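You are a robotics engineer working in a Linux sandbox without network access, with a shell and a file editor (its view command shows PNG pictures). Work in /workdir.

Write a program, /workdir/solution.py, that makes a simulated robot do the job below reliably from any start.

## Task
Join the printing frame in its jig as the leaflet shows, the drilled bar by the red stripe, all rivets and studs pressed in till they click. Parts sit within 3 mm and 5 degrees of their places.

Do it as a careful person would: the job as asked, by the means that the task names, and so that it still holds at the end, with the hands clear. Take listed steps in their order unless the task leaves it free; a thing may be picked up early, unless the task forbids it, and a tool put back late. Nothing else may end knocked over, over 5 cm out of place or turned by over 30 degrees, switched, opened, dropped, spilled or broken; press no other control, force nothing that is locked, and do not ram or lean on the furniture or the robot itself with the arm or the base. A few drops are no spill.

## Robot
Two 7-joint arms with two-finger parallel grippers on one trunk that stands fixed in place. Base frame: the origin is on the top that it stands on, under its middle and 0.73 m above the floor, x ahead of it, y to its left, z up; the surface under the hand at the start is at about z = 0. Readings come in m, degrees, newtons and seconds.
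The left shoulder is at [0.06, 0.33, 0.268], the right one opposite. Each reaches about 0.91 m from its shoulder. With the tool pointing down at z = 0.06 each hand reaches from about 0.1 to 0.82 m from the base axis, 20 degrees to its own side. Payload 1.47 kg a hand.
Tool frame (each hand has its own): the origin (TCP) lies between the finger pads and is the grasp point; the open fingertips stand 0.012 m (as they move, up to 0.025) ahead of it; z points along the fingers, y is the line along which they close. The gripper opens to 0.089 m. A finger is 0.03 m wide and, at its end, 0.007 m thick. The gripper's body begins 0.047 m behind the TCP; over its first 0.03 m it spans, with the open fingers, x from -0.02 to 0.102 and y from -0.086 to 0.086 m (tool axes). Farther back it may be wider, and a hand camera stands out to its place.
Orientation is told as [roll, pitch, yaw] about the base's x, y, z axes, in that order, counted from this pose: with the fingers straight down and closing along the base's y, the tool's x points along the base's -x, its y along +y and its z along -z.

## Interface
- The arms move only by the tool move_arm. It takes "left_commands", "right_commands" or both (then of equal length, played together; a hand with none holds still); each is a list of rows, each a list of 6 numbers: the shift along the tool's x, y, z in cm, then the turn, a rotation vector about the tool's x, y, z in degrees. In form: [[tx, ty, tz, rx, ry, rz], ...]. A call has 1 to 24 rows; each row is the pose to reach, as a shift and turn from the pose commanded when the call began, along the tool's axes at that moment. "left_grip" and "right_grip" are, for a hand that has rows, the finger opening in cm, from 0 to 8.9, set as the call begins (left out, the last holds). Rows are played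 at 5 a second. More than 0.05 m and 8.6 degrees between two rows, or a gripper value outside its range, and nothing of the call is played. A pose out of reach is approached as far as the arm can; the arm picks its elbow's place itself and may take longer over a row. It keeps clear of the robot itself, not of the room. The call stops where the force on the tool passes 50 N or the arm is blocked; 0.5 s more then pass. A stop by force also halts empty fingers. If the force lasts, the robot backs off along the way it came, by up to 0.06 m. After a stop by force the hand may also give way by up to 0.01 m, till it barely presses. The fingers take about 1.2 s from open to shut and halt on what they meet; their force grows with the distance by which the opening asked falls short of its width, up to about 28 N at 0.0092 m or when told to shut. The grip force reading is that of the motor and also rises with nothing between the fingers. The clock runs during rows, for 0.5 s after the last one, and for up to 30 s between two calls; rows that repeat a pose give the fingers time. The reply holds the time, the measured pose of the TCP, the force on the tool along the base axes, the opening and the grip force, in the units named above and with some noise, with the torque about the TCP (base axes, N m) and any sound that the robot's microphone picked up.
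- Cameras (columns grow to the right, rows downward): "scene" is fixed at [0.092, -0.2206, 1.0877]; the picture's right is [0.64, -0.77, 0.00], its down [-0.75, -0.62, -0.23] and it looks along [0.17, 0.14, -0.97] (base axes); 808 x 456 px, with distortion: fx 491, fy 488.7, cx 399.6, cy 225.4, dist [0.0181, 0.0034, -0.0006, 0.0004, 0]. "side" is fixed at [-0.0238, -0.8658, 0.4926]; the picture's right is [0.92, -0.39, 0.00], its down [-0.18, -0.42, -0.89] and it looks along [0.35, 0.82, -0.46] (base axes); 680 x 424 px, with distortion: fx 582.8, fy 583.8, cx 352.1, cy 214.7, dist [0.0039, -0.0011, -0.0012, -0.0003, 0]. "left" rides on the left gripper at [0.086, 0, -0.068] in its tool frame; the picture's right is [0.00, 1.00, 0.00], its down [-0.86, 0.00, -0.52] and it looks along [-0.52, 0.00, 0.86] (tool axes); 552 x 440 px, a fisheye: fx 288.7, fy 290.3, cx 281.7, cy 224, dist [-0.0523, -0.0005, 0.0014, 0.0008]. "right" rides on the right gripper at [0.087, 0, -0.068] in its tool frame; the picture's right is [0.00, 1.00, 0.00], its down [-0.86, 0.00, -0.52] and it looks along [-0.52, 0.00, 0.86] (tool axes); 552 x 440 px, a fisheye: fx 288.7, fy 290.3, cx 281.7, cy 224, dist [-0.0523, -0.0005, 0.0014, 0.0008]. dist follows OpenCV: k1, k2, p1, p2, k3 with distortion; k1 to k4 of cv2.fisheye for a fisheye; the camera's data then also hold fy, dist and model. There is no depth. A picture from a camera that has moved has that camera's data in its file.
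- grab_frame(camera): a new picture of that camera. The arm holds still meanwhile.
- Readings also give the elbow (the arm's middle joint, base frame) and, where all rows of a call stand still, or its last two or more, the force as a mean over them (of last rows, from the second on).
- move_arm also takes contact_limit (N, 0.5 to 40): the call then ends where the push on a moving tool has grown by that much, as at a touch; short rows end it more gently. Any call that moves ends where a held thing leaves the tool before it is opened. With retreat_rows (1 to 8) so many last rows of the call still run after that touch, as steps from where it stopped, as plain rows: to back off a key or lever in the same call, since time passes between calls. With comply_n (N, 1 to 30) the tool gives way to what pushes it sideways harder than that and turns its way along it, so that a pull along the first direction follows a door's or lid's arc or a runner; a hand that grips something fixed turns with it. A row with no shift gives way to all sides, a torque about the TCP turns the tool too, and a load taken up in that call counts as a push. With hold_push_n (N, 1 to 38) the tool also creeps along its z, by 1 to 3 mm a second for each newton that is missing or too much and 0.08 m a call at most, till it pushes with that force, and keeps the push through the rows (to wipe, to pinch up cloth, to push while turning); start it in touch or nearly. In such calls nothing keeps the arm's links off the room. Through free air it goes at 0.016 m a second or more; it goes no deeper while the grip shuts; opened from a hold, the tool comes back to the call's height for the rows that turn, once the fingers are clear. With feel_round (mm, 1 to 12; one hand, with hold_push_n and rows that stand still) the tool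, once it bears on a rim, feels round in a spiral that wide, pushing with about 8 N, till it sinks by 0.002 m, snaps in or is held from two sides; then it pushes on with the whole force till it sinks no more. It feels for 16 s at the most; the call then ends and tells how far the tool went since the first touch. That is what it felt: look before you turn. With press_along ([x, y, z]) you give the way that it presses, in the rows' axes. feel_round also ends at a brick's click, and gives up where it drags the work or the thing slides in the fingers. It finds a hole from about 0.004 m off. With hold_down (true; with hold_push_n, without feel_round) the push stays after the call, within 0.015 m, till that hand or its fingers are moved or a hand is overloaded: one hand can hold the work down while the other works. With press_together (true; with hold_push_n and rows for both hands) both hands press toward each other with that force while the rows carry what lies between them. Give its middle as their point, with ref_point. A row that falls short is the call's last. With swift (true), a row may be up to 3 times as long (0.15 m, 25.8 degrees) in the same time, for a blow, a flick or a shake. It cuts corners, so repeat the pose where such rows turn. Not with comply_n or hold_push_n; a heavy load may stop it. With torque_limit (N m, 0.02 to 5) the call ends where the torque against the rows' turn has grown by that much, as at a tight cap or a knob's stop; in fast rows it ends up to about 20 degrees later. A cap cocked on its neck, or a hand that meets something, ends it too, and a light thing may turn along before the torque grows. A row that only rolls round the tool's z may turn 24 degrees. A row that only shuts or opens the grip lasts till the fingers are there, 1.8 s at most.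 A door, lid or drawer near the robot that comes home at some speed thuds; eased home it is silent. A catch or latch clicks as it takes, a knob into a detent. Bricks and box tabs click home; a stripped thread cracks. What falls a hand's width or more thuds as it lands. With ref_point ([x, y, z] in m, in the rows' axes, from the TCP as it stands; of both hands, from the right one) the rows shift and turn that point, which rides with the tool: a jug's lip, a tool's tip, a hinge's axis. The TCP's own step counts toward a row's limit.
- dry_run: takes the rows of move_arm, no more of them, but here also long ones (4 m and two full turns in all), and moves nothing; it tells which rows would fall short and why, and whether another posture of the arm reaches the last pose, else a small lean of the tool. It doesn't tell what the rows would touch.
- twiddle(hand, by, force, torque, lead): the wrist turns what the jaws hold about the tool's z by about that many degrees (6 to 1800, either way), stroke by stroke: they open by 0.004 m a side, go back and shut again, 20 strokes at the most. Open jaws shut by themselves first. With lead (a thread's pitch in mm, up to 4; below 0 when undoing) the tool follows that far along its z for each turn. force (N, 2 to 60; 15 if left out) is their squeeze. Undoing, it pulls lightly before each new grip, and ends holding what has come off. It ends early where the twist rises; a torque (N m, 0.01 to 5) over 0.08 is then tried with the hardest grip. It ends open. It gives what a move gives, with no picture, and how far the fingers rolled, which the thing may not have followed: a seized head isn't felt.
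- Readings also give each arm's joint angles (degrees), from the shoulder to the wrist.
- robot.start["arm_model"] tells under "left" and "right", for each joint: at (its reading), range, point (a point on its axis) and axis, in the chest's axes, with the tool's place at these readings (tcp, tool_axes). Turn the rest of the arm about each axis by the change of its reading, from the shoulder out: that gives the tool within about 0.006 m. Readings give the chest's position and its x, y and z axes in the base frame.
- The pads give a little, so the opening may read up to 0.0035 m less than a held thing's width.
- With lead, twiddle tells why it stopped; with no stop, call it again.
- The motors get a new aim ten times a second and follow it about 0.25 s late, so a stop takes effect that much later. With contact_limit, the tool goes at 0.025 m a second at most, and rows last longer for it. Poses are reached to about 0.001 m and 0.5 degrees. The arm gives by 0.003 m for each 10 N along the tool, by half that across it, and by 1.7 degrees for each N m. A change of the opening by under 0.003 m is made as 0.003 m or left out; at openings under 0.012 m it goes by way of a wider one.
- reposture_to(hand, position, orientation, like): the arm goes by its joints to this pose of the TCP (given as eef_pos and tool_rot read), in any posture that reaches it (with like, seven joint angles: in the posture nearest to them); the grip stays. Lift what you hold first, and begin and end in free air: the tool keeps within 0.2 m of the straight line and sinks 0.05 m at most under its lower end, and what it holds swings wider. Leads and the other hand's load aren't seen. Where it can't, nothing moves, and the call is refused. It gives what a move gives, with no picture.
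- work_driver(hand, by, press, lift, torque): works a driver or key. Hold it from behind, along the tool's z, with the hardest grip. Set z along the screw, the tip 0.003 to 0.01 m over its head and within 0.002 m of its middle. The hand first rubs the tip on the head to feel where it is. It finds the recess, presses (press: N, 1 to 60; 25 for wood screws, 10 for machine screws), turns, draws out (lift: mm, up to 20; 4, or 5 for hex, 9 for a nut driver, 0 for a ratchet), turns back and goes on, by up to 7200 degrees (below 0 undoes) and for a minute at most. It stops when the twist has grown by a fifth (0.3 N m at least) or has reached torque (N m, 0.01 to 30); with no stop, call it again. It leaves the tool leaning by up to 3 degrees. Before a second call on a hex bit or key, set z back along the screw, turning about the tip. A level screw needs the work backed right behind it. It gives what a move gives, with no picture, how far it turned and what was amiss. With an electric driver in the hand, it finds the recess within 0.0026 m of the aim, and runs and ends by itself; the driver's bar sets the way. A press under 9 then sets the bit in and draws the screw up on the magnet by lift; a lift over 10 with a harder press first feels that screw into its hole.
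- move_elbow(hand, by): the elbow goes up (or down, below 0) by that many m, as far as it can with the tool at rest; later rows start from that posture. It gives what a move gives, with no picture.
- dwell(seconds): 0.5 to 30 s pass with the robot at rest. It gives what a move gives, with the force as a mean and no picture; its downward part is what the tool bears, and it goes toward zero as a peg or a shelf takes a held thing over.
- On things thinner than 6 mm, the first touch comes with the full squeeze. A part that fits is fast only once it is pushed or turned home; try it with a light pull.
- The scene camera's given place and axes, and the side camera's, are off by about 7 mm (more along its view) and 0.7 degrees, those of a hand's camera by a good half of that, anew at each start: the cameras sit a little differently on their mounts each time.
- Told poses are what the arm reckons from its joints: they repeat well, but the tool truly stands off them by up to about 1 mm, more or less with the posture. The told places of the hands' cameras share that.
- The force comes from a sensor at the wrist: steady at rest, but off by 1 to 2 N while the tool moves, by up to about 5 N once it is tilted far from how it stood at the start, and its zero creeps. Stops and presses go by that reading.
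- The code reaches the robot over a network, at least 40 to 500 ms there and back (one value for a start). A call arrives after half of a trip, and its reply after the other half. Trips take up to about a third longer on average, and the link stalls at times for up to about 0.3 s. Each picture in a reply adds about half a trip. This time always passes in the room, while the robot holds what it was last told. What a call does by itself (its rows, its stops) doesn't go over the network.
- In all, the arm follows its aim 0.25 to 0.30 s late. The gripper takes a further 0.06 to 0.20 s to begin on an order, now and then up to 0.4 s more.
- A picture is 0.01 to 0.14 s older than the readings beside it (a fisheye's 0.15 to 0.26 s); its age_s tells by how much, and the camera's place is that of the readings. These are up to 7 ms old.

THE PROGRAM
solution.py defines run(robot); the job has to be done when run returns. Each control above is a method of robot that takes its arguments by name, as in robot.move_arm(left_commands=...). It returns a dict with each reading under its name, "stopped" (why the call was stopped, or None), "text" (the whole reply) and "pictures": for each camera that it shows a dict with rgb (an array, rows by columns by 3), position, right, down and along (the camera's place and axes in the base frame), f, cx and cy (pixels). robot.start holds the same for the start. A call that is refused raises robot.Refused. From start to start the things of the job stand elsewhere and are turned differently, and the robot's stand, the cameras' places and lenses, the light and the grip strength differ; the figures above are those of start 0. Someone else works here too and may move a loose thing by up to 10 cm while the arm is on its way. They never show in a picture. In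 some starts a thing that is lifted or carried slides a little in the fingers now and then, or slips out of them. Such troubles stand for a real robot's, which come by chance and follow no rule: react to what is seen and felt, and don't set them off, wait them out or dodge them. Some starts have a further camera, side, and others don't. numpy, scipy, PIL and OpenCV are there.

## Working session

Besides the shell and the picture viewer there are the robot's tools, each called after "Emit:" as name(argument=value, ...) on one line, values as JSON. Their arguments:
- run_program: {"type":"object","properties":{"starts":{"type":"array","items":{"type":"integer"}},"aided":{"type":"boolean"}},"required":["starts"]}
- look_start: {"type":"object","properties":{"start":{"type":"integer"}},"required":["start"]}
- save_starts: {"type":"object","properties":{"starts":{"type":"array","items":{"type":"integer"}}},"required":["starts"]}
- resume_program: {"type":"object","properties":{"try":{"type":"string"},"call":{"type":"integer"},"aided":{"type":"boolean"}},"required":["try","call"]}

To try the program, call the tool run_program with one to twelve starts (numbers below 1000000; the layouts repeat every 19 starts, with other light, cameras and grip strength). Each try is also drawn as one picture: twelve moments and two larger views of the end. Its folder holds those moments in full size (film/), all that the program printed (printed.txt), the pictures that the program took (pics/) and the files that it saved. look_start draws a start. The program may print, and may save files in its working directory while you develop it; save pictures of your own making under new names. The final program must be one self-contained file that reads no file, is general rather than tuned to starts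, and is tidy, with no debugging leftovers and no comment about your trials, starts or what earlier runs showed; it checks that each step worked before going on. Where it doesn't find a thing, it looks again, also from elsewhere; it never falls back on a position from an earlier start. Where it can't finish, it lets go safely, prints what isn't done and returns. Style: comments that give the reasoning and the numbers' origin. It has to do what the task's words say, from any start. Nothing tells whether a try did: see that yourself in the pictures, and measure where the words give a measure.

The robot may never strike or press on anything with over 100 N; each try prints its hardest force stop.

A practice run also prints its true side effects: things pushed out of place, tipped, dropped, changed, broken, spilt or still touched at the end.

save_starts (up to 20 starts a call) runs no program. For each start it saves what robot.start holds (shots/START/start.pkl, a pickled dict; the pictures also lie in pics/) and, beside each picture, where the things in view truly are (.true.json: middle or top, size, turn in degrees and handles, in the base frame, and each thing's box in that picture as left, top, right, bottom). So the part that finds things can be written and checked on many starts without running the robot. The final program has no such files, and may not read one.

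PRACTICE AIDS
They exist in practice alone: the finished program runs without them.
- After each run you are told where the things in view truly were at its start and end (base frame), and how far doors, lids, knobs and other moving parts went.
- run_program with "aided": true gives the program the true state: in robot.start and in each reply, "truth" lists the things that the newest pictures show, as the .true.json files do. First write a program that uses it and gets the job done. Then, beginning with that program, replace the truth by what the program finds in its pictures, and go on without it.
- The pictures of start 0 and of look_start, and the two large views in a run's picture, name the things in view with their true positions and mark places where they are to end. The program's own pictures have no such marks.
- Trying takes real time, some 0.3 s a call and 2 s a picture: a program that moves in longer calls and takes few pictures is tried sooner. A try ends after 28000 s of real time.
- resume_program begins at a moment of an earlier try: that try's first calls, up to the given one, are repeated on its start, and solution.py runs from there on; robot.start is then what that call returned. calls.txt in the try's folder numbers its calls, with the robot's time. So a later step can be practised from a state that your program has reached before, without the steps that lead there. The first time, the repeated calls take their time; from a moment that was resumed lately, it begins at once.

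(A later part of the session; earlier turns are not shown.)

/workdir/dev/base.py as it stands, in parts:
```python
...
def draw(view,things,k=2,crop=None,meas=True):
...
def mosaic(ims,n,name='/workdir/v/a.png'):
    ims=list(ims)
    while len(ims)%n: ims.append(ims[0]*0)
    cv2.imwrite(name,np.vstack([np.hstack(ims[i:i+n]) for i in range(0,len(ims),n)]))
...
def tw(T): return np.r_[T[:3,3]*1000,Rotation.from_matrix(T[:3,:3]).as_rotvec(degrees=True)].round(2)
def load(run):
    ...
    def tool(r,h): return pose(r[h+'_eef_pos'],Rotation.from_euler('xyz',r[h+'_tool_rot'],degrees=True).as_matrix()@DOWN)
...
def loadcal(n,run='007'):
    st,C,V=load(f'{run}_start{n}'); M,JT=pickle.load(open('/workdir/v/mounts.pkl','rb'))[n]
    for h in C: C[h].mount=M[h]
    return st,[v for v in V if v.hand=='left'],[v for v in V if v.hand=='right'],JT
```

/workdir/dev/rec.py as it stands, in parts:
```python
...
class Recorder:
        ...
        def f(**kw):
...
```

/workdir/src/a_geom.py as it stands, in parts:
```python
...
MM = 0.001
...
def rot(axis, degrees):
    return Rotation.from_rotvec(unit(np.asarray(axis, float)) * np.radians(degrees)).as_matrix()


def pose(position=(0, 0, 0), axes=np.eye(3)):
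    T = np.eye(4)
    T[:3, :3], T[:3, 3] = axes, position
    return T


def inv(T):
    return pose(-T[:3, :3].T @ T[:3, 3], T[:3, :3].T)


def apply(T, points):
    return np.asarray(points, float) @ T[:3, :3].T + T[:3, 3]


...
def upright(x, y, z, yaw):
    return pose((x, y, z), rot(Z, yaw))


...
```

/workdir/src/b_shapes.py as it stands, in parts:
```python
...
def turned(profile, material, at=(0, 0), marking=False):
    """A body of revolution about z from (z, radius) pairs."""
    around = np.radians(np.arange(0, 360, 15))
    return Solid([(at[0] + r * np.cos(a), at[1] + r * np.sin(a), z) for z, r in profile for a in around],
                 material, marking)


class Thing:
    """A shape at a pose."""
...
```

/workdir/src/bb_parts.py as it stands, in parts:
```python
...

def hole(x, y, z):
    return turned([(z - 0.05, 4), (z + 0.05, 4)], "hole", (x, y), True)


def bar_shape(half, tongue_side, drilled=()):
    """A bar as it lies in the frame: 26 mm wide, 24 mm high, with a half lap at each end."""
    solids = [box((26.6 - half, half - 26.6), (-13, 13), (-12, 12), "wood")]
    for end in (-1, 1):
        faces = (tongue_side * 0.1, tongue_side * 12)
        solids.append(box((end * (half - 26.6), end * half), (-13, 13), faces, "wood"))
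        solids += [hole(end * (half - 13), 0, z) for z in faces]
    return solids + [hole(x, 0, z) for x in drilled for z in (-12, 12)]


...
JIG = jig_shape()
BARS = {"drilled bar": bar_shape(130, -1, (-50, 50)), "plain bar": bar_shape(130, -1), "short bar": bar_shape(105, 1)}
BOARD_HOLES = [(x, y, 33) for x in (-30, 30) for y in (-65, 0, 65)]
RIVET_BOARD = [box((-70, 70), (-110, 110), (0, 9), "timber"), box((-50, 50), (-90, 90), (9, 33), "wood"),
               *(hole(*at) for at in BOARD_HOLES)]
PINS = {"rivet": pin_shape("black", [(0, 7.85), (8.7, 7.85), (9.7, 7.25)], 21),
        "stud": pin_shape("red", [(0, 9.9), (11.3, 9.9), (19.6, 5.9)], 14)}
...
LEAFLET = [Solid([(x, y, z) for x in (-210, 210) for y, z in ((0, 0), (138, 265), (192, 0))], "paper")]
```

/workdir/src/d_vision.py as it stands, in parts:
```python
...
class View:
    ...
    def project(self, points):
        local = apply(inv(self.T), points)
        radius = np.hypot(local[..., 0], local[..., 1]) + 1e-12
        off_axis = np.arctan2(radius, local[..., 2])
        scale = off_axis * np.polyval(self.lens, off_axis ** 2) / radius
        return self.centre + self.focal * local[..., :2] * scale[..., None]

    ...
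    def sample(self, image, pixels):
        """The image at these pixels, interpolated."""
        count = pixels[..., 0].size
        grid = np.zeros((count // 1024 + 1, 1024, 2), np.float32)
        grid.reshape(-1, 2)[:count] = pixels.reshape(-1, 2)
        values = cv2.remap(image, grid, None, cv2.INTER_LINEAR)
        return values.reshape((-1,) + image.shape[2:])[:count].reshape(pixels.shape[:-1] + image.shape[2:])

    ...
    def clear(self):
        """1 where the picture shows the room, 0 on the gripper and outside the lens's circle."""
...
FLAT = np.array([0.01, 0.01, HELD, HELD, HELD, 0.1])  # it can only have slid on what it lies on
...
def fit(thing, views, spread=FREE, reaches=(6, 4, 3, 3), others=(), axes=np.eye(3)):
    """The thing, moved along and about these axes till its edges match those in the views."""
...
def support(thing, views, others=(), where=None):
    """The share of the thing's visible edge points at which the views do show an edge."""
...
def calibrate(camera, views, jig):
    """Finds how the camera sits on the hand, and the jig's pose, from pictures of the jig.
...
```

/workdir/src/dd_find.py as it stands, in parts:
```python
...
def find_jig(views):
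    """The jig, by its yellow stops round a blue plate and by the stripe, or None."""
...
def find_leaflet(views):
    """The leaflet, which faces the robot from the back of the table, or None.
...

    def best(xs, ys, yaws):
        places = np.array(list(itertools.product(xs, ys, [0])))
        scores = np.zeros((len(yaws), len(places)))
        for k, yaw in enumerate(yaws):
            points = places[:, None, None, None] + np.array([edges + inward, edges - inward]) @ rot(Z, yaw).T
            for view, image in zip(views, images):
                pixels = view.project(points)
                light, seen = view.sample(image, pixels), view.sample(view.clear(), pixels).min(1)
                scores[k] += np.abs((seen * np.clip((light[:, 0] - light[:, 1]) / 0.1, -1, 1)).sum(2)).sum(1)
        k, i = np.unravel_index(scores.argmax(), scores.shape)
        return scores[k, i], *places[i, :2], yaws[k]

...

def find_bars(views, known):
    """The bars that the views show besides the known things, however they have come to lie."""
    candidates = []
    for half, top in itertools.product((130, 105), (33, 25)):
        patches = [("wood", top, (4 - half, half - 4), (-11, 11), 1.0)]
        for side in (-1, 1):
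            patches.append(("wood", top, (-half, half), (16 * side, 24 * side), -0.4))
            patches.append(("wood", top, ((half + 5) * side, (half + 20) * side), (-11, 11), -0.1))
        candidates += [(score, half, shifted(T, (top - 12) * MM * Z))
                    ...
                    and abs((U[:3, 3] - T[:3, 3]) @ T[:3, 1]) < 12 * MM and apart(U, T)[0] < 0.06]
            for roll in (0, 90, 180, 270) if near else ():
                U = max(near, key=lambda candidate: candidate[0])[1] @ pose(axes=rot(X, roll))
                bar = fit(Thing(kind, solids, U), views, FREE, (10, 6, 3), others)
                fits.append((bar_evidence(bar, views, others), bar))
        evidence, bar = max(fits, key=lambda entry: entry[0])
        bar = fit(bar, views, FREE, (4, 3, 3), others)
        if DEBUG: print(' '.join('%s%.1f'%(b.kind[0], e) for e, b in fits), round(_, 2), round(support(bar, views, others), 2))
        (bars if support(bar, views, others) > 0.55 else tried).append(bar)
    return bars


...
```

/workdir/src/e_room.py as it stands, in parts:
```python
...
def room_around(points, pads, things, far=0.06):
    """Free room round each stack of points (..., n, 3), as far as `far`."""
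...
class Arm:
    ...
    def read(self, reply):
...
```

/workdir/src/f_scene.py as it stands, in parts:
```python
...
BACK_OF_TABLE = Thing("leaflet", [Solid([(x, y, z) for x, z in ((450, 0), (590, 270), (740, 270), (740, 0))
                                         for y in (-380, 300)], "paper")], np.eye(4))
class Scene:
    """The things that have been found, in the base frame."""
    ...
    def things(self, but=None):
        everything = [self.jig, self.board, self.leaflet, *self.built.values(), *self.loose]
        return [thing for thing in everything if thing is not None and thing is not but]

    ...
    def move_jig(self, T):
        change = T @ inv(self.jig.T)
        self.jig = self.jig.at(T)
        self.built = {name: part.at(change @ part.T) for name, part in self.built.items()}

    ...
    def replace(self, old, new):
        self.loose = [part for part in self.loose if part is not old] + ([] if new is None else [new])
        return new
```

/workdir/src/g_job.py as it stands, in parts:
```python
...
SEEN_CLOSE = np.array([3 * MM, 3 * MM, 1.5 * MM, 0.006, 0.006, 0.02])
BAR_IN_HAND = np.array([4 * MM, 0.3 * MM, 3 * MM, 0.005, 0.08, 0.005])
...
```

```bash
cd /workdir; sed -n '28,110p' runs/008_start0/trace.txt | grep -v "dwel" | cut -c1-330; head -3 runs/008_start0/printed.txt
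```

```text
  [28 picture 8 left]
  # [('jig', [308.3, -10.6, -0.0, 0.0, -0.0, -90.0]), ('leaflet', [0.0, 0.0, 0.0, 0.0, 0.0, 0.0]), ('plain bar', [305.3, 206.9, 21.6, -0.5, 0.9, 177.7]), ('short bar', [307.9, 264.6, 21.5, 0.2, 1.4, 177.6]), ('drilled bar', [310.2, 322.7, 21.7, -0.3, 0.0, 177.6]), ('short bar', [356.7, 383.6, 22.0, 1.0, -1.1, 175.8]), ('plain ba
  # checkpoint surveyed
  # == drilled long bar
  [29 move l t=60/59 p=[320.2, 241.1, 276.8] r=[-0.2, 20.1, -90.2] F=[0.1, 0.1, -0.3] w=43.9/0 q=[16, -33, 13, 139, -10, 84, 119] {'left_grip': 4.4} ]
  [30 repo l t=64/61 p=[347.9, 321.3, 117.8] r=[0.1, 0.1, 177.8] F=[0.2, 0.2, 0.0] w=43.9/0 q=[0, -27, 1, 162, 1, 45, -1] dq=1  ]
  [32 picture 9 left]
  # bar [-0.2, -0.6, -0.1, -0.0, -0.1, -0.0] support 0.94
  [33 move l t=67/64 p=[348.3, 321.6, 72.8] r=[0.0, 0.0, 177.8] F=[0.4, 0.0, -0.1] w=43.9/0 q=[0, -18, 1, 165, 1, 33, -1]  ]
  [34 move l t=70/66 p=[348.8, 321.7, 42.6] r=[0.0, 0.1, 177.8] F=[0.2, 0.3, 0.1] w=43.9/0 q=[0, -11, 2, 166, 1, 25, -1] {'contact_limit': 4} ]
  [35 move l t=72/68 p=[348.9, 321.7, 42.8] r=[0.1, 0.1, 177.8] F=[0.3, 0.2, 0.4] w=26.0/28 q=[0, -11, 1, 166, 1, 25, -1] {'left_grip': 0} ]
  [36 move l t=73/70 p=[347.7, 321.7, 117.5] r=[0.0, 0.1, 177.8] F=[-0.1, 0.2, -0.9] w=26.0/29 q=[0, -27, 1, 162, 1, 44, -1]  ]
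  [37 repo l t=77/75 p=[400.4, 26.9, 114.5] r=[0.0, 0.2, -90.3] F=[0.1, 0.1, -0.8] w=26.0/28 q=[25, 7, 17, 129, -3, 44, 134] dq=6  ]
  [38 move l t=78/77 p=[400.6, 28.0, 74.6] r=[0.0, 0.0, -89.9] F=[0.1, 0.3, -0.7] w=26.0/28 q=[32, 11, 10, 131, -3, 38, 134]  ]
  [40 picture 10 left]
  # in hand [-0.7, -0.0, 0.6, 0.2, -0.3, -0.2] support 0.77
  # jig [-0.9, -0.7, -0.2, 0.3, 0.0, -0.1] support 0.67
  [41 move l t=81/82 p=[400.2, 28.4, 71.2] r=[0.4, 0.3, -90.4] F=[0.6, 0.0, -0.6] w=26.0/28 q=[32, 12, 10, 131, -4, 37, 134]  ]
  [42 move l t=86/89 p=[400.0, 28.5, 45.4] r=[0.3, 0.3, -90.4] F=[0.1, 0.2, -0.1] w=26.0/29 q=[32, 15, 9, 132, -5, 33, 135] {'contact_limit': 3} stopped in row 24 (left hand): the force on the tool changed by as much as was asked; the commanded pose now lies on the row's line, as far along as the tool got]
  # down [0.2, -0.1, -0.4, -0.1, -0.0, -0.0]
  [43 move l t=88/91 p=[400.0, 28.5, 45.4] r=[0.3, 0.3, -90.5] F=[0.4, 0.0, -0.3] w=38.4/0 q=[32, 15, 9, 132, -5, 33, 135] {'left_grip': 3.8} ]
  [44 move l t=89/92 p=[399.2, 29.2, 115.3] r=[0.3, 0.3, -90.5] F=[0.1, -0.1, -0.5] w=38.4/0 q=[32, 6, 10, 130, -2, 44, 133]  ]
  [46 picture 11 left]
  # jig [-0.8, -0.8, -0.2, 0.1, -0.0, -0.1] support 0.78
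  # built [-0.7, -0.3, 0.0, -0.0, -0.0, -0.2] support 0.88
  # checkpoint drilled long bar
  # == plain long bar
  [47 move l t=93/95 p=[400.1, 29.0, 115.7] r=[0.5, 0.4, -90.4] F=[0.3, 0.2, -0.2] w=43.7/0 q=[32, 6, 10, 130, -2, 44, 133] {'left_grip': 4.4} ]
  [48 repo l t=96/97 p=[343.2, 205.5, 118.2] r=[0.0, 0.3, 177.6] F=[0.3, -0.1, -0.2] w=43.7/0 q=[21, -22, 3, 158, 1, 43, 20] dq=1  ]
  [50 picture 12 left]
  # bar [-0.2, -0.4, -0.1, -0.2, -0.1, -0.1] support 0.89
  [51 move l t=99/100 p=[343.5, 205.4, 73.2] r=[0.0, 0.3, 177.6] F=[0.4, 0.1, -0.1] w=43.7/0 q=[21, -14, 3, 161, 1, 33, 20]  ]
  [52 move l t=102/102 p=[343.4, 205.3, 42.4] r=[0.0, 0.3, 177.6] F=[0.2, 0.1, -0.2] w=43.7/0 q=[21, -7, 3, 162, 1, 25, 21] {'contact_limit': 4} ]
  [53 move l t=104/103 p=[343.4, 205.3, 42.7] r=[0.0, 0.3, 177.6] F=[0.1, -0.2, 0.0] w=26.0/28 q=[21, -7, 3, 162, 1, 25, 21] {'left_grip': 0} ]
  [54 move l t=106/105 p=[342.5, 205.6, 117.7] r=[0.0, 0.4, 177.6] F=[-0.2, 0.2, -1.1] w=26.0/28 q=[21, -22, 3, 158, 2, 43, 20]  ]
  [55 repo l t=109/109 p=[216.1, 26.8, 115.1] r=[-0.2, 0.0, -90.1] F=[0.1, 0.2, -0.9] w=26.0/28 q=[46, -15, 17, 152, 7, 42, 148] dq=0  ]
  [56 move l t=110/110 p=[215.9, 27.0, 74.6] r=[-0.2, 0.0, -90.2] F=[0.2, 0.2, -0.7] w=26.0/28 q=[45, -8, 18, 154, 5, 34, 149]  ]
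  [58 picture 13 left]
  # in hand [0.1, -0.1, 0.7, 0.0, -0.5, 0.0] support 0.84
  # jig [-0.4, -0.4, 1.1, 0.3, 0.3, -0.0] support 0.78
  [59 move l t=114/114 p=[215.2, 27.6, 71.2] r=[0.1, 0.9, -90.1] F=[0.0, 0.0, -1.1] w=26.0/27 q=[45, -7, 19, 154, 3, 34, 150]  ]
  [60 move l t=119/120 p=[215.7, 26.8, 45.7] r=[0.0, 0.5, -90.2] F=[-0.1, 0.6, 0.3] w=26.0/28 q=[44, -2, 19, 155, 1, 28, 152] {'contact_limit': 3} stopped in row 24 (left hand): the force on the tool changed by as much as was asked; the commanded pose now lies on the row's line, as far along as the tool got]
  # down [0.9, 0.1, -0.8, -0.3, -0.3, -0.1]
  [61 move l t=121/121 p=[215.6, 28.0, 45.6] r=[0.4, 0.9, -90.2] F=[0.1, 0.1, -0.4] w=37.9/0 q=[44, -2, 19, 155, 0, 28, 153] {'left_grip': 3.8} ]
  [62 move l t=122/122 p=[214.5, 28.1, 116.5] r=[0.5, 0.8, -90.2] F=[0.1, 0.1, -0.3] w=37.9/0 q=[45, -15, 19, 152, 6, 43, 148]  ]
  [64 picture 14 left]
  # jig [-0.7, -0.6, 0.4, 0.1, 0.0, 0.0] support 0.82
  # built [-0.6, -0.4, -0.0, 0.0, -0.0, -0.3] support 0.85
  # checkpoint plain long bar
  # == first short bar
  [65 move l t=126/125 p=[214.6, 27.9, 116.5] r=[0.8, 1.2, -90.1] F=[0.1, 0.0, -0.4] w=43.9/0 q=[45, -15, 19, 152, 5, 43, 149] {'left_grip': 4.4} ]
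  [66 repo l t=130/128 p=[369.7, 382.7, 118.0] r=[0.1, -0.5, 176.1] F=[0.1, 0.0, -0.4] w=43.9/0 q=[6, -21, -17, 157, -8, 44, -7] dq=1  ]
  [68 picture 15 left]
  # bar [0.1, -1.2, -0.7, 0.1, 0.9, -0.3] support 0.90
  [69 move l t=133/131 p=[370.0, 383.9, 73.2] r=[0.0, -0.5, 175.6] F=[0.3, 0.4, -0.5] w=43.9/0 q=[7, -13, -18, 159, -7, 34, -9]  ]
  [70 move l t=136/133 p=[369.7, 384.2, 43.1] r=[0.0, -0.5, 175.6] F=[0.4, 0.1, -0.4] w=43.9/0 q=[8, -6, -19, 160, -5, 26, -11] {'contact_limit': 4} ]
  [71 move l t=138/135 p=[369.7, 384.2, 43.2] r=[0.1, -0.5, 175.6] F=[0.4, 0.2, 0.0] w=26.0/28 q=[8, -6, -19, 160, -5, 26, -11] {'left_grip': 0} ]
  [72 move l t=140/137 p=[369.7, 383.5, 117.8] r=[0.0, -0.5, 175.6] F=[0.2, 0.1, -1.1] w=26.0/27 q=[6, -21, -17, 157, -8, 44, -8]  ]
  [73 repo l t=142/139 p=[369.4, 383.4, 218.2] r=[0.0, -0.4, 175.7] F=[0.1, 0.2, -1.3] w=26.0/28 q=[6, -31, -14, 146, -8, 65, -7] dq=0  ]
  [74 repo l t=145/143 p=[321.6, -126.6, 214.9] r=[0.1, 0.1, 180.0] F=[0.1, 0.1, -1.0] w=26.0/28 q=[45, 12, 17, 105, -4, 64, 63] dq=2  ]
  [75 repo l t=146/144 p=[321.5, -126.9, 114.9] r=[0.1, 0.1, 179.9] F=[0.0, -0.1, -1.3] w=26.0/28 q=[45, 19, 16, 113, -7, 49, 65] dq=2  ]
  [76 move l t=148/146 p=[321.8, -128.1, 75.5] r=[0.1, 0.1, 180.0] F=[0.1, 0.1, -1.2] w=26.0/28 q=[46, 23, 15, 114, -9, 44, 66]  ]
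  [78 picture 16 left]
  # in hand [-0.1, 0.0, 1.0, 0.0, -0.1, 0.0] support 0.53
  # jig [-0.7, 0.3, 0.1, -0.1, -0.3, 0.0] support 0.88
  [79 move l t=151/150 p=[321.7, -127.8, 71.8] r=[0.1, 0.1, 180.0] F=[0.1, 0.3, -1.0] w=26.0/28 q=[46, 24, 15, 114, -9, 43, 66]  ]
  [80 move l t=155/154 p=[321.8, -127.3, 57.2] r=[0.1, 0.1, 180.0] F=[-0.1, 0.2, -0.1] w=26.0/27 q=[46, 25, 15, 115, -10, 41, 67] {'contact_limit': 3} stopped in row 14 (left hand): the force on the tool changed by as much as was asked; the commanded pose now lies on the row's line, as far along as the tool got]
  # down [0.0, 0.2, 10.4, -0.2, 0.1, -0.0]
  [81 move l t=156/156 p=[321.4, -127.4, 76.8] r=[0.4, -0.3, 180.0] F=[0.3, 0.1, -0.9] w=26.0/28 q=[46, 23, 15, 114, -8, 43, 66]  ]
  [83 picture 17 left]
  # in hand [0.0, -0.0, 0.0, -0.0, 0.0, 0.0] support 0.52
  # jig [-0.6, 0.3, -0.3, 0.0, -0.2, 0.1] support 0.87
  [84 move l t=159/159 p=[321.5, -127.1, 70.4] r=[0.4, -0.2, 180.0] F=[0.0, 0.0, -0.9] w=26.0/28 q=[46, 24, 15, 115, -8, 42, 66]  ]
  [85 move l t=163/164 p=[322.4, -127.8, 57.3] r=[0.3, 0.0, -180.0] F=[0.0, 0.2, 0.4] w=26.0/28 q=[46, 25, 15, 115, -9, 41, 67] {'contact_limit': 3} stopped in row 15 (left hand): the force on the tool changed by as much as was asked; the commanded pose now lies on the row's line, as far along as the tool got]
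# 28 [('jig', [308.3, -10.6, -0.0, 0.0, -0.0, -90.0]), ('leaflet', [0.0, 0.0, 0.0, 0.0, 0.0, 0.0]), ('plain bar', [305.3, 206.9, 21.6, -0.5, 0.9, 177.7]), ('short bar', [307.9, 264.6, 21.5, 0.2, 1.4, 177.6]), ('drilled bar', [310.2, 322.7, 21.7, -0.3, 0.0, 177.6]), ('short bar', [356.7, 383.6, 22.0, 1.0, -1.1, 175.8]), ('plain bar', [396.4, 204.1, 25.4, -0.7, -2.0, -1.8])]
# 28 checkpoint surveyed
# 28 == drilled long bar
```

```bash
cd /workdir; cat >> dev/base.py <<'E'
SH={**BARS,**PINS,'jig':JIG,'board':RIVET_BOARD,'leaflet':LEAFLET}
def loadrun(run,ck=None):
    """views with calibrated cameras and the things of a checkpoint"""
    d=glob.glob(f'/workdir/runs/{run}*')[0]; st,C,V=load(run)
    cks=sorted(glob.glob(d+'/ck_*.pkl'),key=lambda f:int(f.split('_')[-1][:-4]))
    K=pickle.load(open(cks[-1] if ck is None else f'{d}/ck_{ck}.pkl' if isinstance(ck,int) else ck,'rb'))
    for h in C: C[h].mount=K['arms'][h]['mount']
    up=lambda t: None if t is None else BACK_OF_TABLE if t=='back' else Thing(t[0],SH[t[0]],t[1])
    sc=Scene(); sc.jig,sc.board,sc.leaflet=up(K['jig']),up(K['board']),up(K['leaflet']); sc.loose=[up(t) for t in K['loose']]; sc.built={k:up(t) for k,t in K['built'].items()}
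    return st,V,sc
def note(*a): print(*a)
E
cat > dev/t11.py <<'E'
exec(open('/workdir/dev/base.py').read())
DEBUG=True
st,V,sc=loadrun('008')
find_leaflet(V[1:6])
mosaic([draw(V[i],[sc.jig,*sc.built.values()] if i>10 else [],k=1.5) for i in (11,14,16,20)],2)
E
python dev/t11.py
```

```text
leaflet 57.7333984375 0.48200000000000004 0.02600000000000019 -91.0
```

View /workdir/v/a.png

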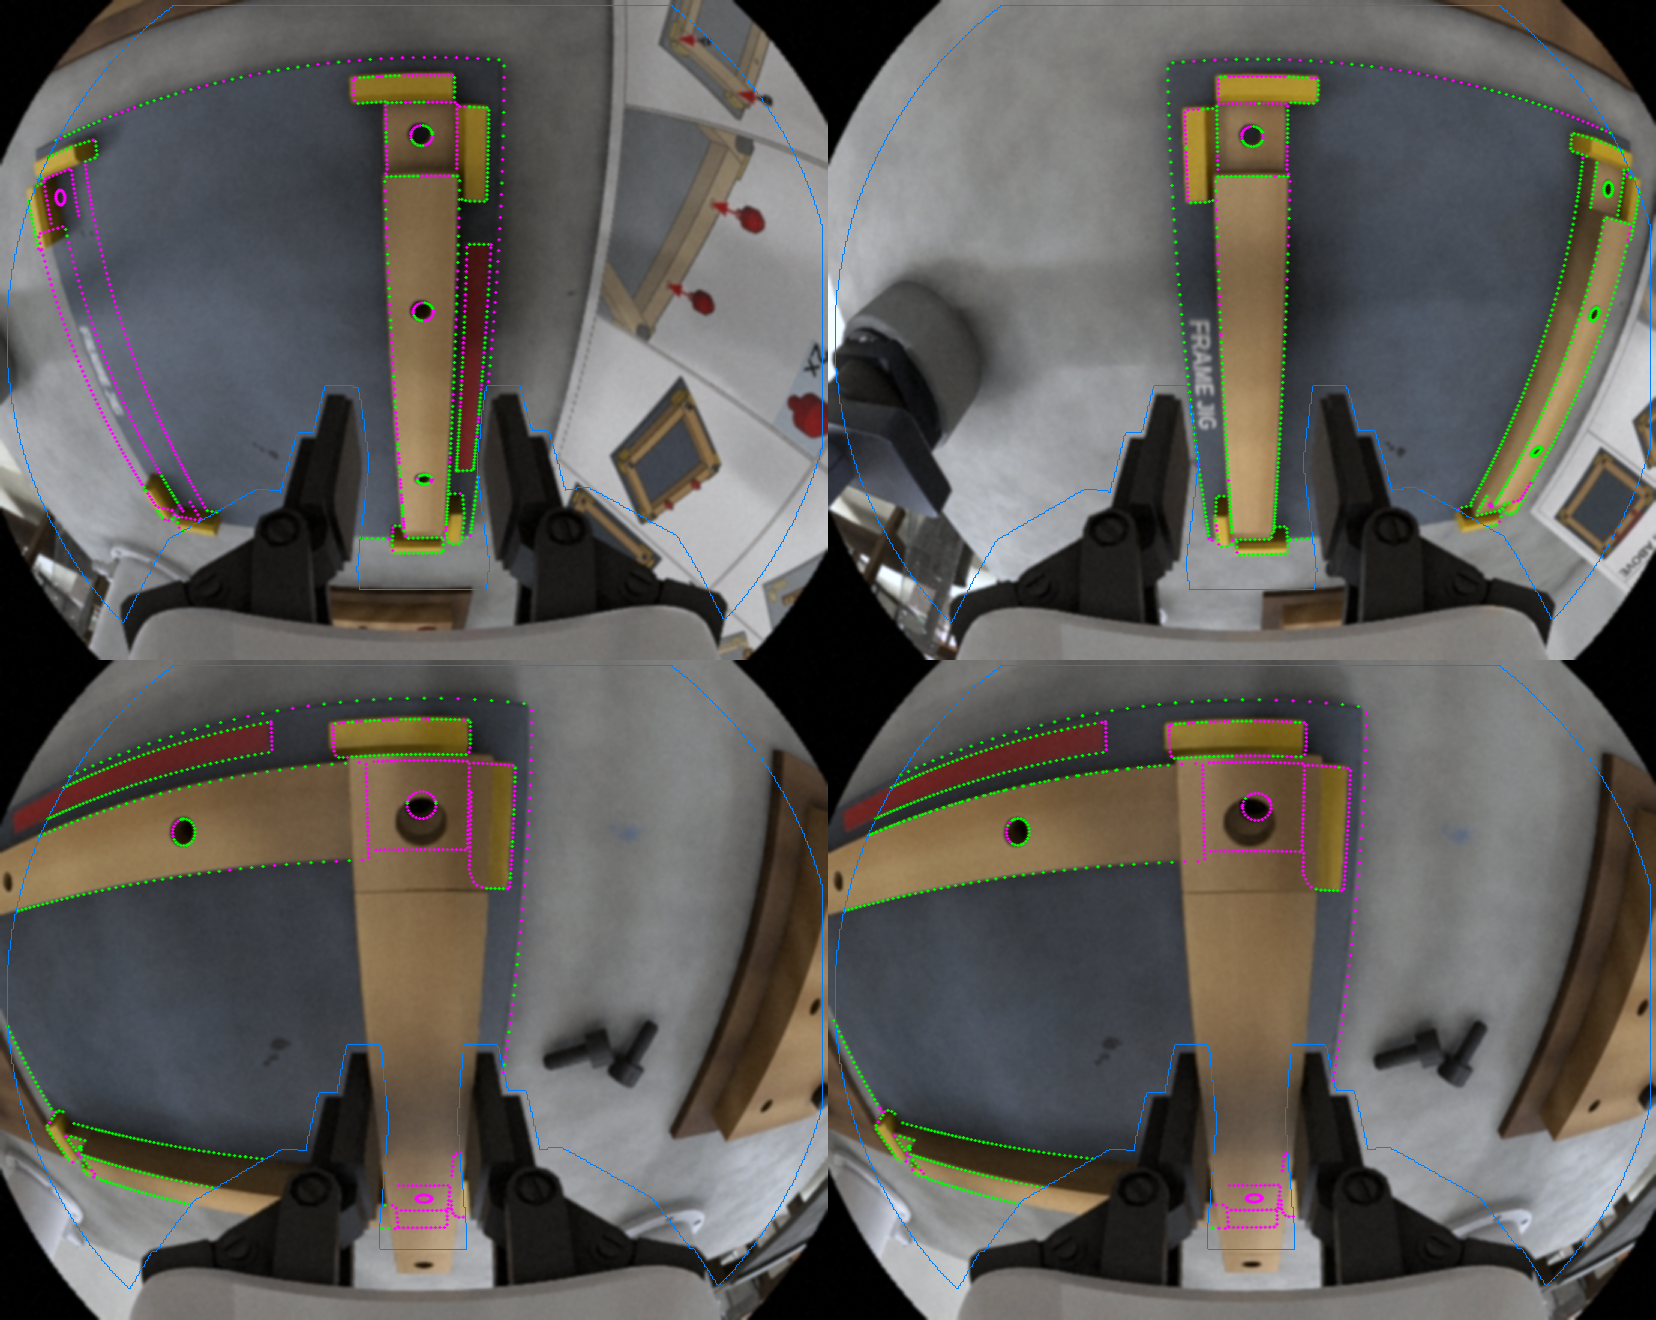

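```bash
cd /workdir; cat > dev/t11.py <<'E'
exec(open('/workdir/dev/base.py').read())
DEBUG=True
st,V,sc=loadrun('008')
v=V[16]; ims=[]
bar=Thing('short bar',BARS['short bar'],v.tool@pose((-0.013,0,0.0205),rot(X,180)))
print(tw(bar.T))
jig=fit(sc.jig,[v],SEEN_CLOSE,(8,5,3,3),[bar,*sc.built.values()]); sc.move_jig(jig.T)
b=fit(bar,[v],BAR_IN_HAND,(14,8,5,3,3),sc.things(),v.tool[:3,:3]); print(tw(inv(v.tool)@b.T))
for P in ((0.08,0,0),(-0.11,0,0)):
  ims+=[draw(v,[],k=4,crop=(apply(v.tool,np.array(P)+[0,0,0.01]),700)),draw(v,[b,*sc.things()],k=4,crop=(apply(v.tool,np.array(P)+[0,0,0.01]),700))]
mosaic(ims,2)
views=V[1:6]; cam=views[0].camera; cam.mount=np.eye(4); j=find_jig(views); calibrate(cam,views,j); find_leaflet(views); print([tw(v.slip) for v in views], tw(cam.mount))
E
python dev/t11.py
```

```text
[ 308.87 -126.68   54.88   -0.11   -0.04   -0.09]
[ -13.22    0.01   22.15 -180.     -0.04   -0.15]
leaflet 48.08351755142212 0.448 0.0400000000000002 -91.0
[array([ 0.04,  0.17, -0.28,  0.01, -0.03, -0.01]), array([ 0.5 ,  0.19,  0.01, -0.12,  0.07,  0.05]), array([ 0.33,  0.07, -0.19, -0.02,  0.04, -0.03]), array([ 0.23,  0.39,  0.04, -0.05,  0.07, -0.01]), array([ 0.26,  0.16, -0.25, -0.  , -0.  , -0.03])] [-0.32 -2.1  -4.28 -0.38  0.16  0.24]
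```

View /workdir/v/a.png

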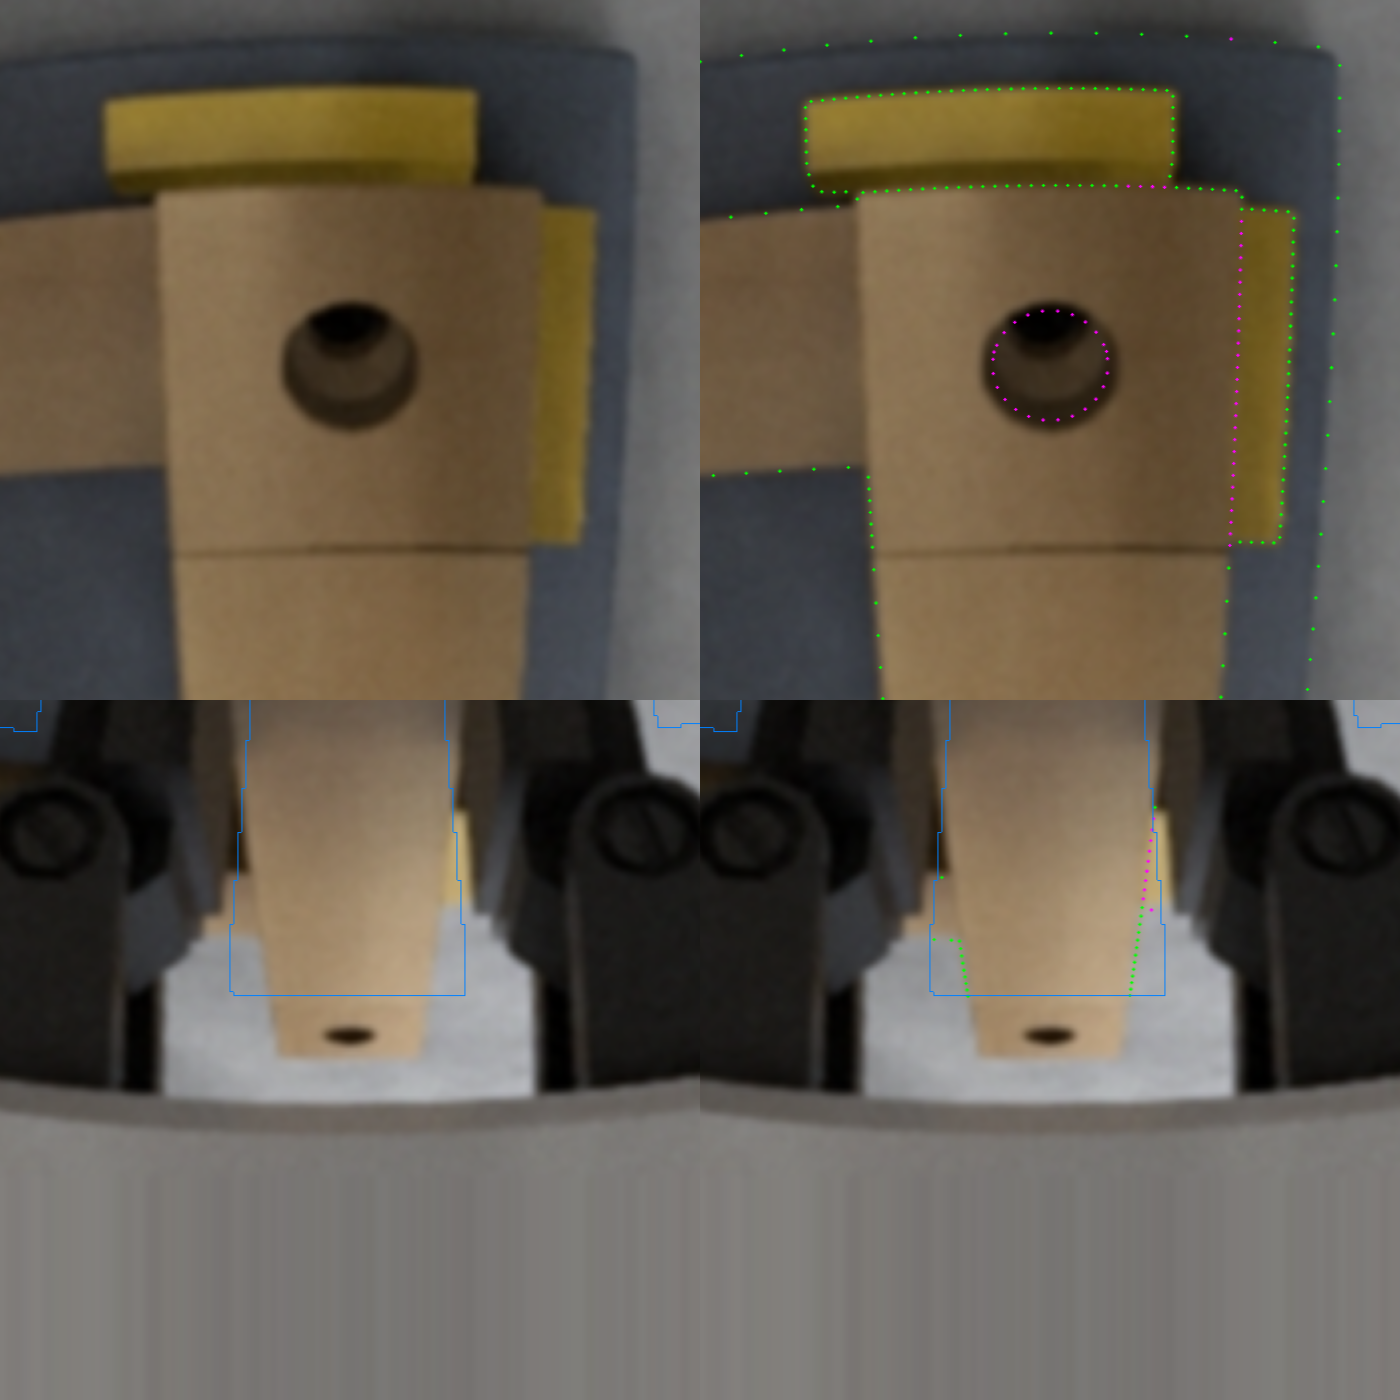

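```bash
cd /workdir; cat > dev/t11.py <<'E'
exec(open('/workdir/dev/base.py').read())
st,V,sc=loadrun('008')
for i in (16,17,18,19,20):
    v=V[i]
    bar=Thing('short bar',BARS['short bar'],v.tool@pose((-0.013,0,0.022),rot(X,180)))
    jig=fit(sc.jig,[v],SEEN_CLOSE,(8,5,3,3),[bar,*sc.built.values()]); sc.move_jig(jig.T)
    b=fit(bar,[v],BAR_IN_HAND,(14,8,5,3,3),sc.things(),v.tool[:3,:3]); print('short',tw(inv(jig.T)@b.T))
    for k,t in sc.built.items():
        u=fit(t,[v],FLAT*0.3,(4,3,3),[b,*sc.things(but=t)]); print('   ',k,tw(inv(jig.T)@u.T))
    xs=np.arange(70,110,0.2)
    prof=np.mean([v.sample(v.colour,v.project(apply(b.T,np.column_stack([xs,xs*0+y,xs*0+12])*MM))) for y in (-2,-1,0,1,2)],axis=0).mean(1)
    g=np.gradient(prof); 
    print('seam',xs[:60][prof[:60].argmin()],'hole',xs[60:110][g[60:110].argmin()],xs[110:150][g[110:150].argmax()],'end',xs[160:][g[160:].argmin()])
for i in (11,14):
    v=V[i]; jig=fit(sc.jig,[v],SEEN_CLOSE,(8,5,3,3),[*sc.built.values()]); sc.move_jig(jig.T)
    for k,t in sc.built.items():
        u=fit(t,[v],FLAT*0.3,(4,3,3),[*sc.things(but=t)]); print('   ',i,k,tw(inv(jig.T)@u.T))
mosaic([draw(V[i],[],k=5,crop=(apply(sc.jig.T,np.array(P)*MM),650)) for i,P in ((11,(-117,92,24)),(14,(-117,-92,24)),(14,(-117,92,24)),(15,(0,0,0)))][:3]+[draw(V[15],[],k=1.5)[:650,100:750]],2)
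E
python dev/t11.py
```

```text
short [117.     0.01  52.57   0.15   0.09  89.91]
    drilled long bar [-0.15 91.85 24.   -0.   -0.   -0.24]
    plain long bar [ -0.11 -91.57  24.     0.    -0.    -0.04]
seam 78.40000000000012 hole 87.40000000000025 96.40000000000038 end 105.0000000000005
short [116.72   0.13  53.88  -0.28   0.03  89.89]
    drilled long bar [-0.24 91.66 24.    0.   -0.   -0.2 ]
    plain long bar [ -0.7  -91.5   24.     0.    -0.     0.09]
seam 78.40000000000012 hole 87.40000000000025 96.20000000000037 end 105.0000000000005
short [116.03  -0.3   53.51   0.06  -0.14  89.96]
    drilled long bar [-0.17 91.52 24.   -0.   -0.   -0.27]
    plain long bar [ -0.46 -91.36  24.     0.    -0.     0.18]
seam 78.20000000000012 hole 87.40000000000025 96.40000000000038 end 105.0000000000005
short [116.23  -0.35  53.41   0.07   0.24  90.06]
    drilled long bar [-0.13 91.53 24.    0.   -0.   -0.19]
    plain long bar [ -0.16 -91.07  24.     0.    -0.     0.25]
seam 78.20000000000012 hole 87.40000000000025 96.40000000000038 end 105.0000000000005
short [115.61   0.46  52.99   0.37  -0.08  90.14]
    drilled long bar [-0.17 91.41 24.    0.   -0.   -0.17]
    plain long bar [ -0.21 -91.51  24.     0.    -0.     0.05]
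seam 78.20000000000012 hole 87.40000000000025 96.40000000000038 end 105.0000000000005
    11 drilled long bar [-0.64 91.71 24.   -0.   -0.   -0.21]
    11 plain long bar [ -0.63 -91.78  24.     0.    -0.    -0.03]
    14 drilled long bar [-0.65 91.45 24.   -0.   -0.   -0.15]
    14 plain long bar [ -0.6  -92.4   24.     0.    -0.    -0.26]
```

View /workdir/v/a.png

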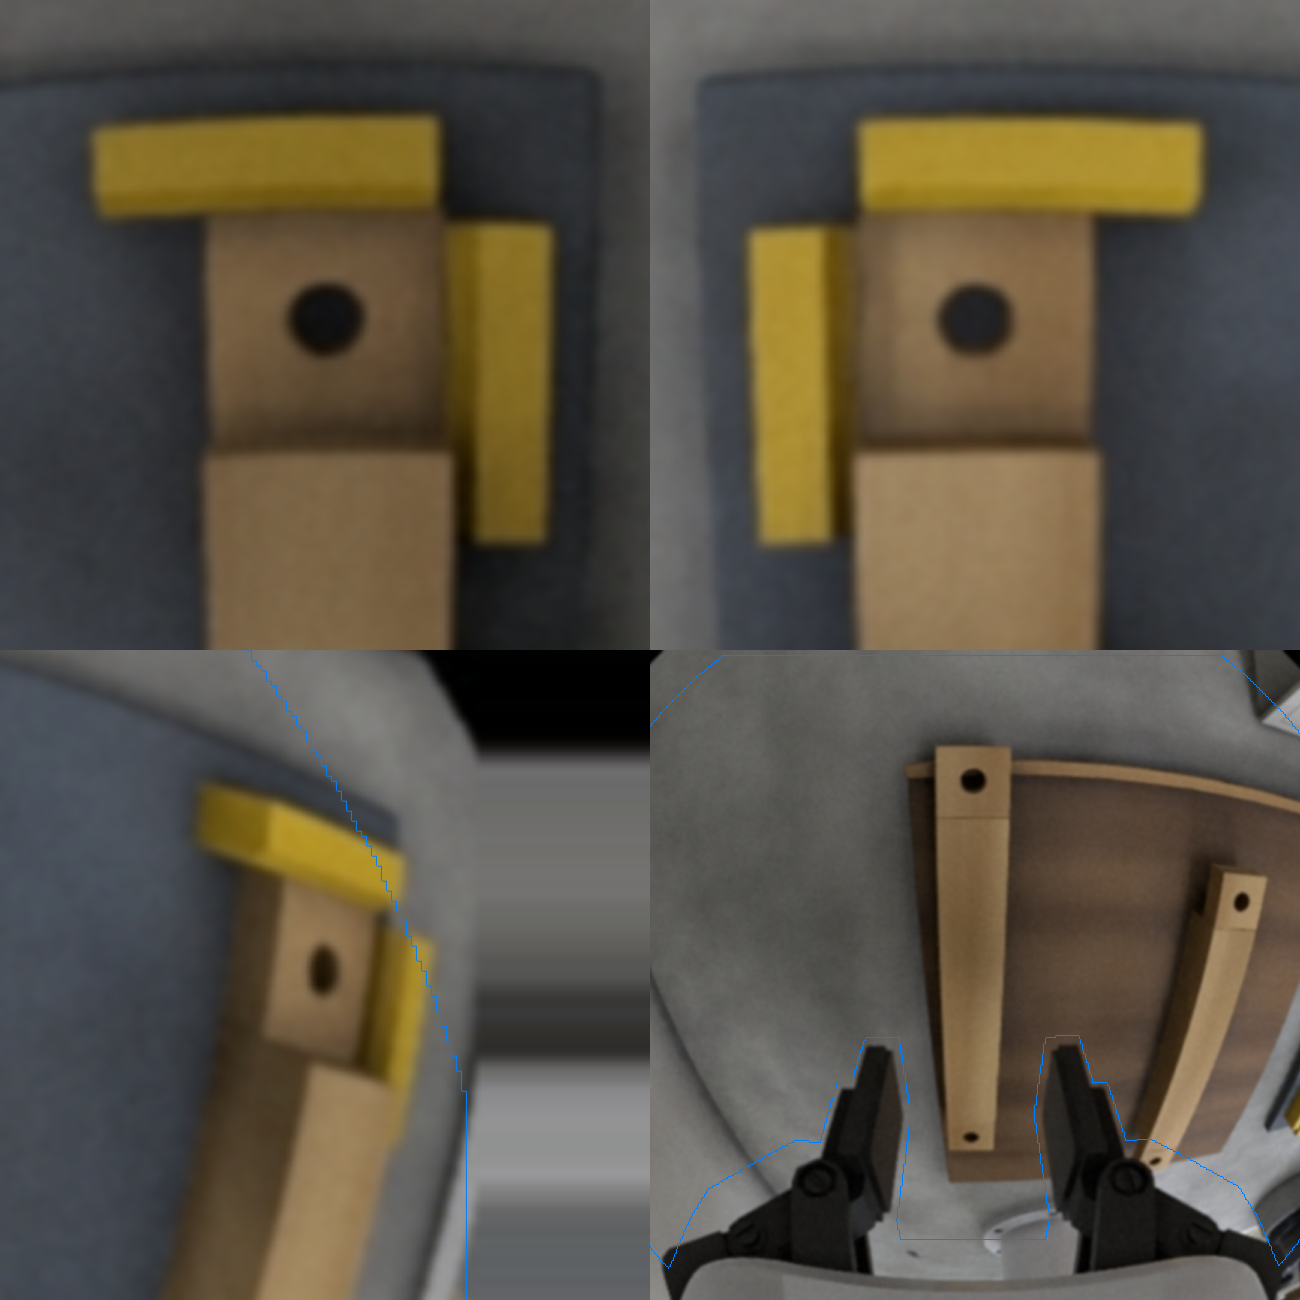

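```bash
cd /workdir; python - <<'E'
s=open('src/dd_find.py').read()
a=s.index('    def best(xs, ys, yaws):'); b=s.index('def find_bars(')
s=s[:a]+'''    def ranked(xs, ys, yaws):
        places, rows = np.array(list(itertools.product(xs, ys, [0]))), []
        for yaw in yaws:
            points = places[:, None, None, None] + np.array([edges + inward, edges - inward]) @ rot(Z, yaw).T
            score = 0
            for view, image in zip(views, images):
                pixels = view.project(points)
                light, seen = view.sample(image, pixels), view.sample(view.clear(), pixels).min(1)
                score += np.abs((seen * np.clip((light[:, 0] - light[:, 1]) / 0.1, -1, 1)).sum(2)).sum(1)
            rows += [(score[k], *places[k, :2], yaw) for k in np.argsort(-score)[:3]]
        return sorted(rows, reverse=True)

    rough = ranked(np.arange(0.42, 0.62, 0.005), np.arange(-0.2, 0.15, 0.007), np.arange(-110, -69, 1.5))
    fine = np.arange(-2, 3)
    score, x, y, yaw = max(ranked(x + 2 * MM * fine, y + 2 * MM * fine, yaw + 0.5 * fine)[0] for _, x, y, yaw in rough[:12])
    if DEBUG: print('leaflet', np.round([score, x, y, yaw],3), [np.round(r,3) for r in rough if abs(r[1]-x)>0.015 or abs(r[2]-y)>0.03][:1])
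    return Thing("leaflet", LEAFLET, upright(x, y, 0, yaw)) if score > 8 * len(views) else None


'''+s[b:]
s=s.replace('''        (bars if support(bar, views, others) > 0.55 else tried).append(bar)
''','''        spine = apply(bar.T, np.outer(np.linspace(-75 * MM, 75 * MM, 16), X))
        alone = room_around(spine, 0, others) > 5 * MM
        (bars if alone and support(bar, views, others) > 0.55 else tried).append(bar)
''')
open('src/dd_find.py','w').write(s)
s=open('src/bb_parts.py').read()
s=s.replace('''def hole(x, y, z):
    return turned([(z - 0.05, 4), (z + 0.05, 4)], "hole", (x, y), True)


def bar_shape(half, tongue_side, drilled=()):''','''def hole(x, y, z, radius=4):
    return turned([(z - 0.05, radius), (z + 0.05, radius)], "hole", (x, y), True)


def bar_shape(half, tongue_side, bore, drilled=()):''').replace('[hole(end * (half - 13), 0, z) for z in faces]','[hole(end * (half - 13), 0, z, bore / 2) for z in faces]')
s=s.replace('''BARS = {"drilled bar": bar_shape(130, -1, (-50, 50)), "plain bar": bar_shape(130, -1), "short bar": bar_shape(105, 1)}''','''BARS = {"drilled bar": bar_shape(130, -1, 8, (-50, 50)),
        "plain bar": bar_shape(130, -1, 8),
        "short bar": bar_shape(105, 1, 9)}''')
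open('src/bb_parts.py','w').write(s)
E
cat > dev/t10.py <<'E'
exec(open('/workdir/dev/base.py').read())
DEBUG=True
for n in (12,15,9,17):
    st,L,R,JT=loadcal(n); t=[t for t in st['truth'] if 'leaflet' in t['name']][0]
    T=upright(*t['centre'][:2],0,t['yaw'])@pose((0,-0.096,0)); print(n,tw(T))
    for V in (L[:5],R[:5],L[:5]+R[:5]):
        t0=time.time(); find_leaflet(V); print('   %.1f'%(time.time()-t0))
st,V,sc=loadrun('008'); find_leaflet(V[1:6])
print([(b.kind,tw(b.T)) for b in find_bars(V[6:9],[sc.jig])])
v=V[16]
for d in np.arange(-47,-70,-4): print(d,v.project(apply(v.tool,np.array([[20,0,d],[10,0,d],[30,0,d]])*MM))[:,1])
print(v.colour[405:440,282].mean(1).round(2))
E
python dev/t10.py
```

```text
12 [498.53   5.03   0.    -0.    -0.   -96.  ]
leaflet [ 66.536   0.5     0.003 -96.   ] [array([ 48.727,   0.45 ,   0.108, -90.5  ])]
   1.5
leaflet [ 58.705   0.493   0.006 -96.5  ] [array([ 49.939,   0.445,   0.115, -90.5  ])]
   1.4
leaflet [124.598   0.493   0.006 -96.   ] [array([ 98.377,   0.445,   0.115, -90.5  ])]
   2.4
15 [483.06  26.35   0.    -0.    -0.   -92.  ]
leaflet [ 65.702   0.483   0.024 -91.5  ] [array([  47.297,    0.425,   -0.046, -108.5  ])]
   1.2
leaflet [ 58.462   0.487   0.024 -91.5  ] [array([  46.258,    0.425,   -0.046, -110.   ])]
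   1.2
leaflet [118.983   0.487   0.024 -91.5  ] [array([  90.741,    0.425,   -0.046, -110.   ])]
   2.4
9 [541.53  41.03   0.    -0.    -0.   -96.  ]
leaflet [ 59.171   0.543   0.04  -95.5  ] [array([ 44.339,   0.495,   0.094, -84.5  ])]
   1.3
leaflet [ 58.699   0.543   0.042 -96.   ] [array([ 41.737,   0.495,   0.045, -81.5  ])]
   1.3
leaflet [117.093   0.543   0.04  -95.5  ] [array([ 83.135,   0.495,   0.094, -84.5  ])]
   2.4
17 [494.53  10.97   0.     0.     0.   -84.  ]
leaflet [ 64.749   0.488   0.01  -84.5  ] [array([ 46.658,   0.495,  -0.095, -86.   ])]
   1.3
leaflet [ 53.84    0.496   0.012 -85.   ] [array([ 47.379,   0.51 ,  -0.095, -83.   ])]
   1.3
leaflet [117.215   0.496   0.012 -85.   ] [array([ 92.601,   0.51 ,  -0.095, -83.   ])]
   2.5
leaflet [ 57.623   0.483   0.026 -91.   ] [array([ 45.125,   0.45 ,   0.129, -92.   ])]
d4.0 d0.7 d-0.0 d0.5 p5.9 p0.9 p1.8 p0.3 s1.1 s0.8 s-0.2 s0.6 0.74 0.93
d0.1 d-3.0 d0.2 d-1.0 p2.0 p-0.7 p2.1 p-1.7 s5.6 s0.7 s3.9 s0.9 0.65 0.91
d8.3 d-0.2 d2.8 d0.3 p5.9 p-0.0 p2.1 p0.5 s0.9 s-2.5 s0.6 s-0.4 0.6 0.9
d-1.1 d0.1 d-0.2 d0.2 p0.8 p0.2 p1.6 p0.5 s5.5 s1.4 s3.5 s1.3 0.49 0.9
d-11.5 d-9.2 d-14.2 d-8.5 p-14.5 p-8.6 p-6.9 p-7.6 s-3.8 s-3.7 s-2.0 s-10.5 0.33 0.16
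s-3.7 s-5.1 s-6.1 s-4.2 0.22 0.44
d-2.2 d-0.4 d-2.5 d-0.4 p-0.6 p-0.4 p-0.9 p-0.2 s-1.7 s-2.8 s-2.1 s-1.8 0.2 0.41
[('plain bar', array([305.27, 206.93,  21.56,  -0.51,   0.85, 177.73])), ('short bar', array([307.83, 264.69,  21.76,  -0.08,   1.07, 177.66])), ('drilled bar', array([310.2 , 322.68,  21.67,  -0.3 ,   0.04, 177.62])), ('short bar', array([356.74, 383.35,  22.37,   1.56,  -0.37, 175.91]))]
-47 [424.0146 433.8618 411.1437]
-51 [437.9197 446.1701 427.0562]
-55 [452.0429 458.6072 443.3495]
-59 [466.2971 471.1128 459.8943]
-63 [480.5912 483.6252 476.549 ]
-67 [494.8349 496.0847 493.1695]
[0.51 0.85 0.99 1.03 1.09 1.12 1.11 1.11 1.11 1.13 1.15 1.16 1.16 1.15 1.08 0.89 0.74 0.69 0.69 0.67 0.66 0.67 0.7  0.76 0.79 0.79 0.79 0.79 0.79 0.79 0.79 0.8  0.79
 0.78 0.78]
```

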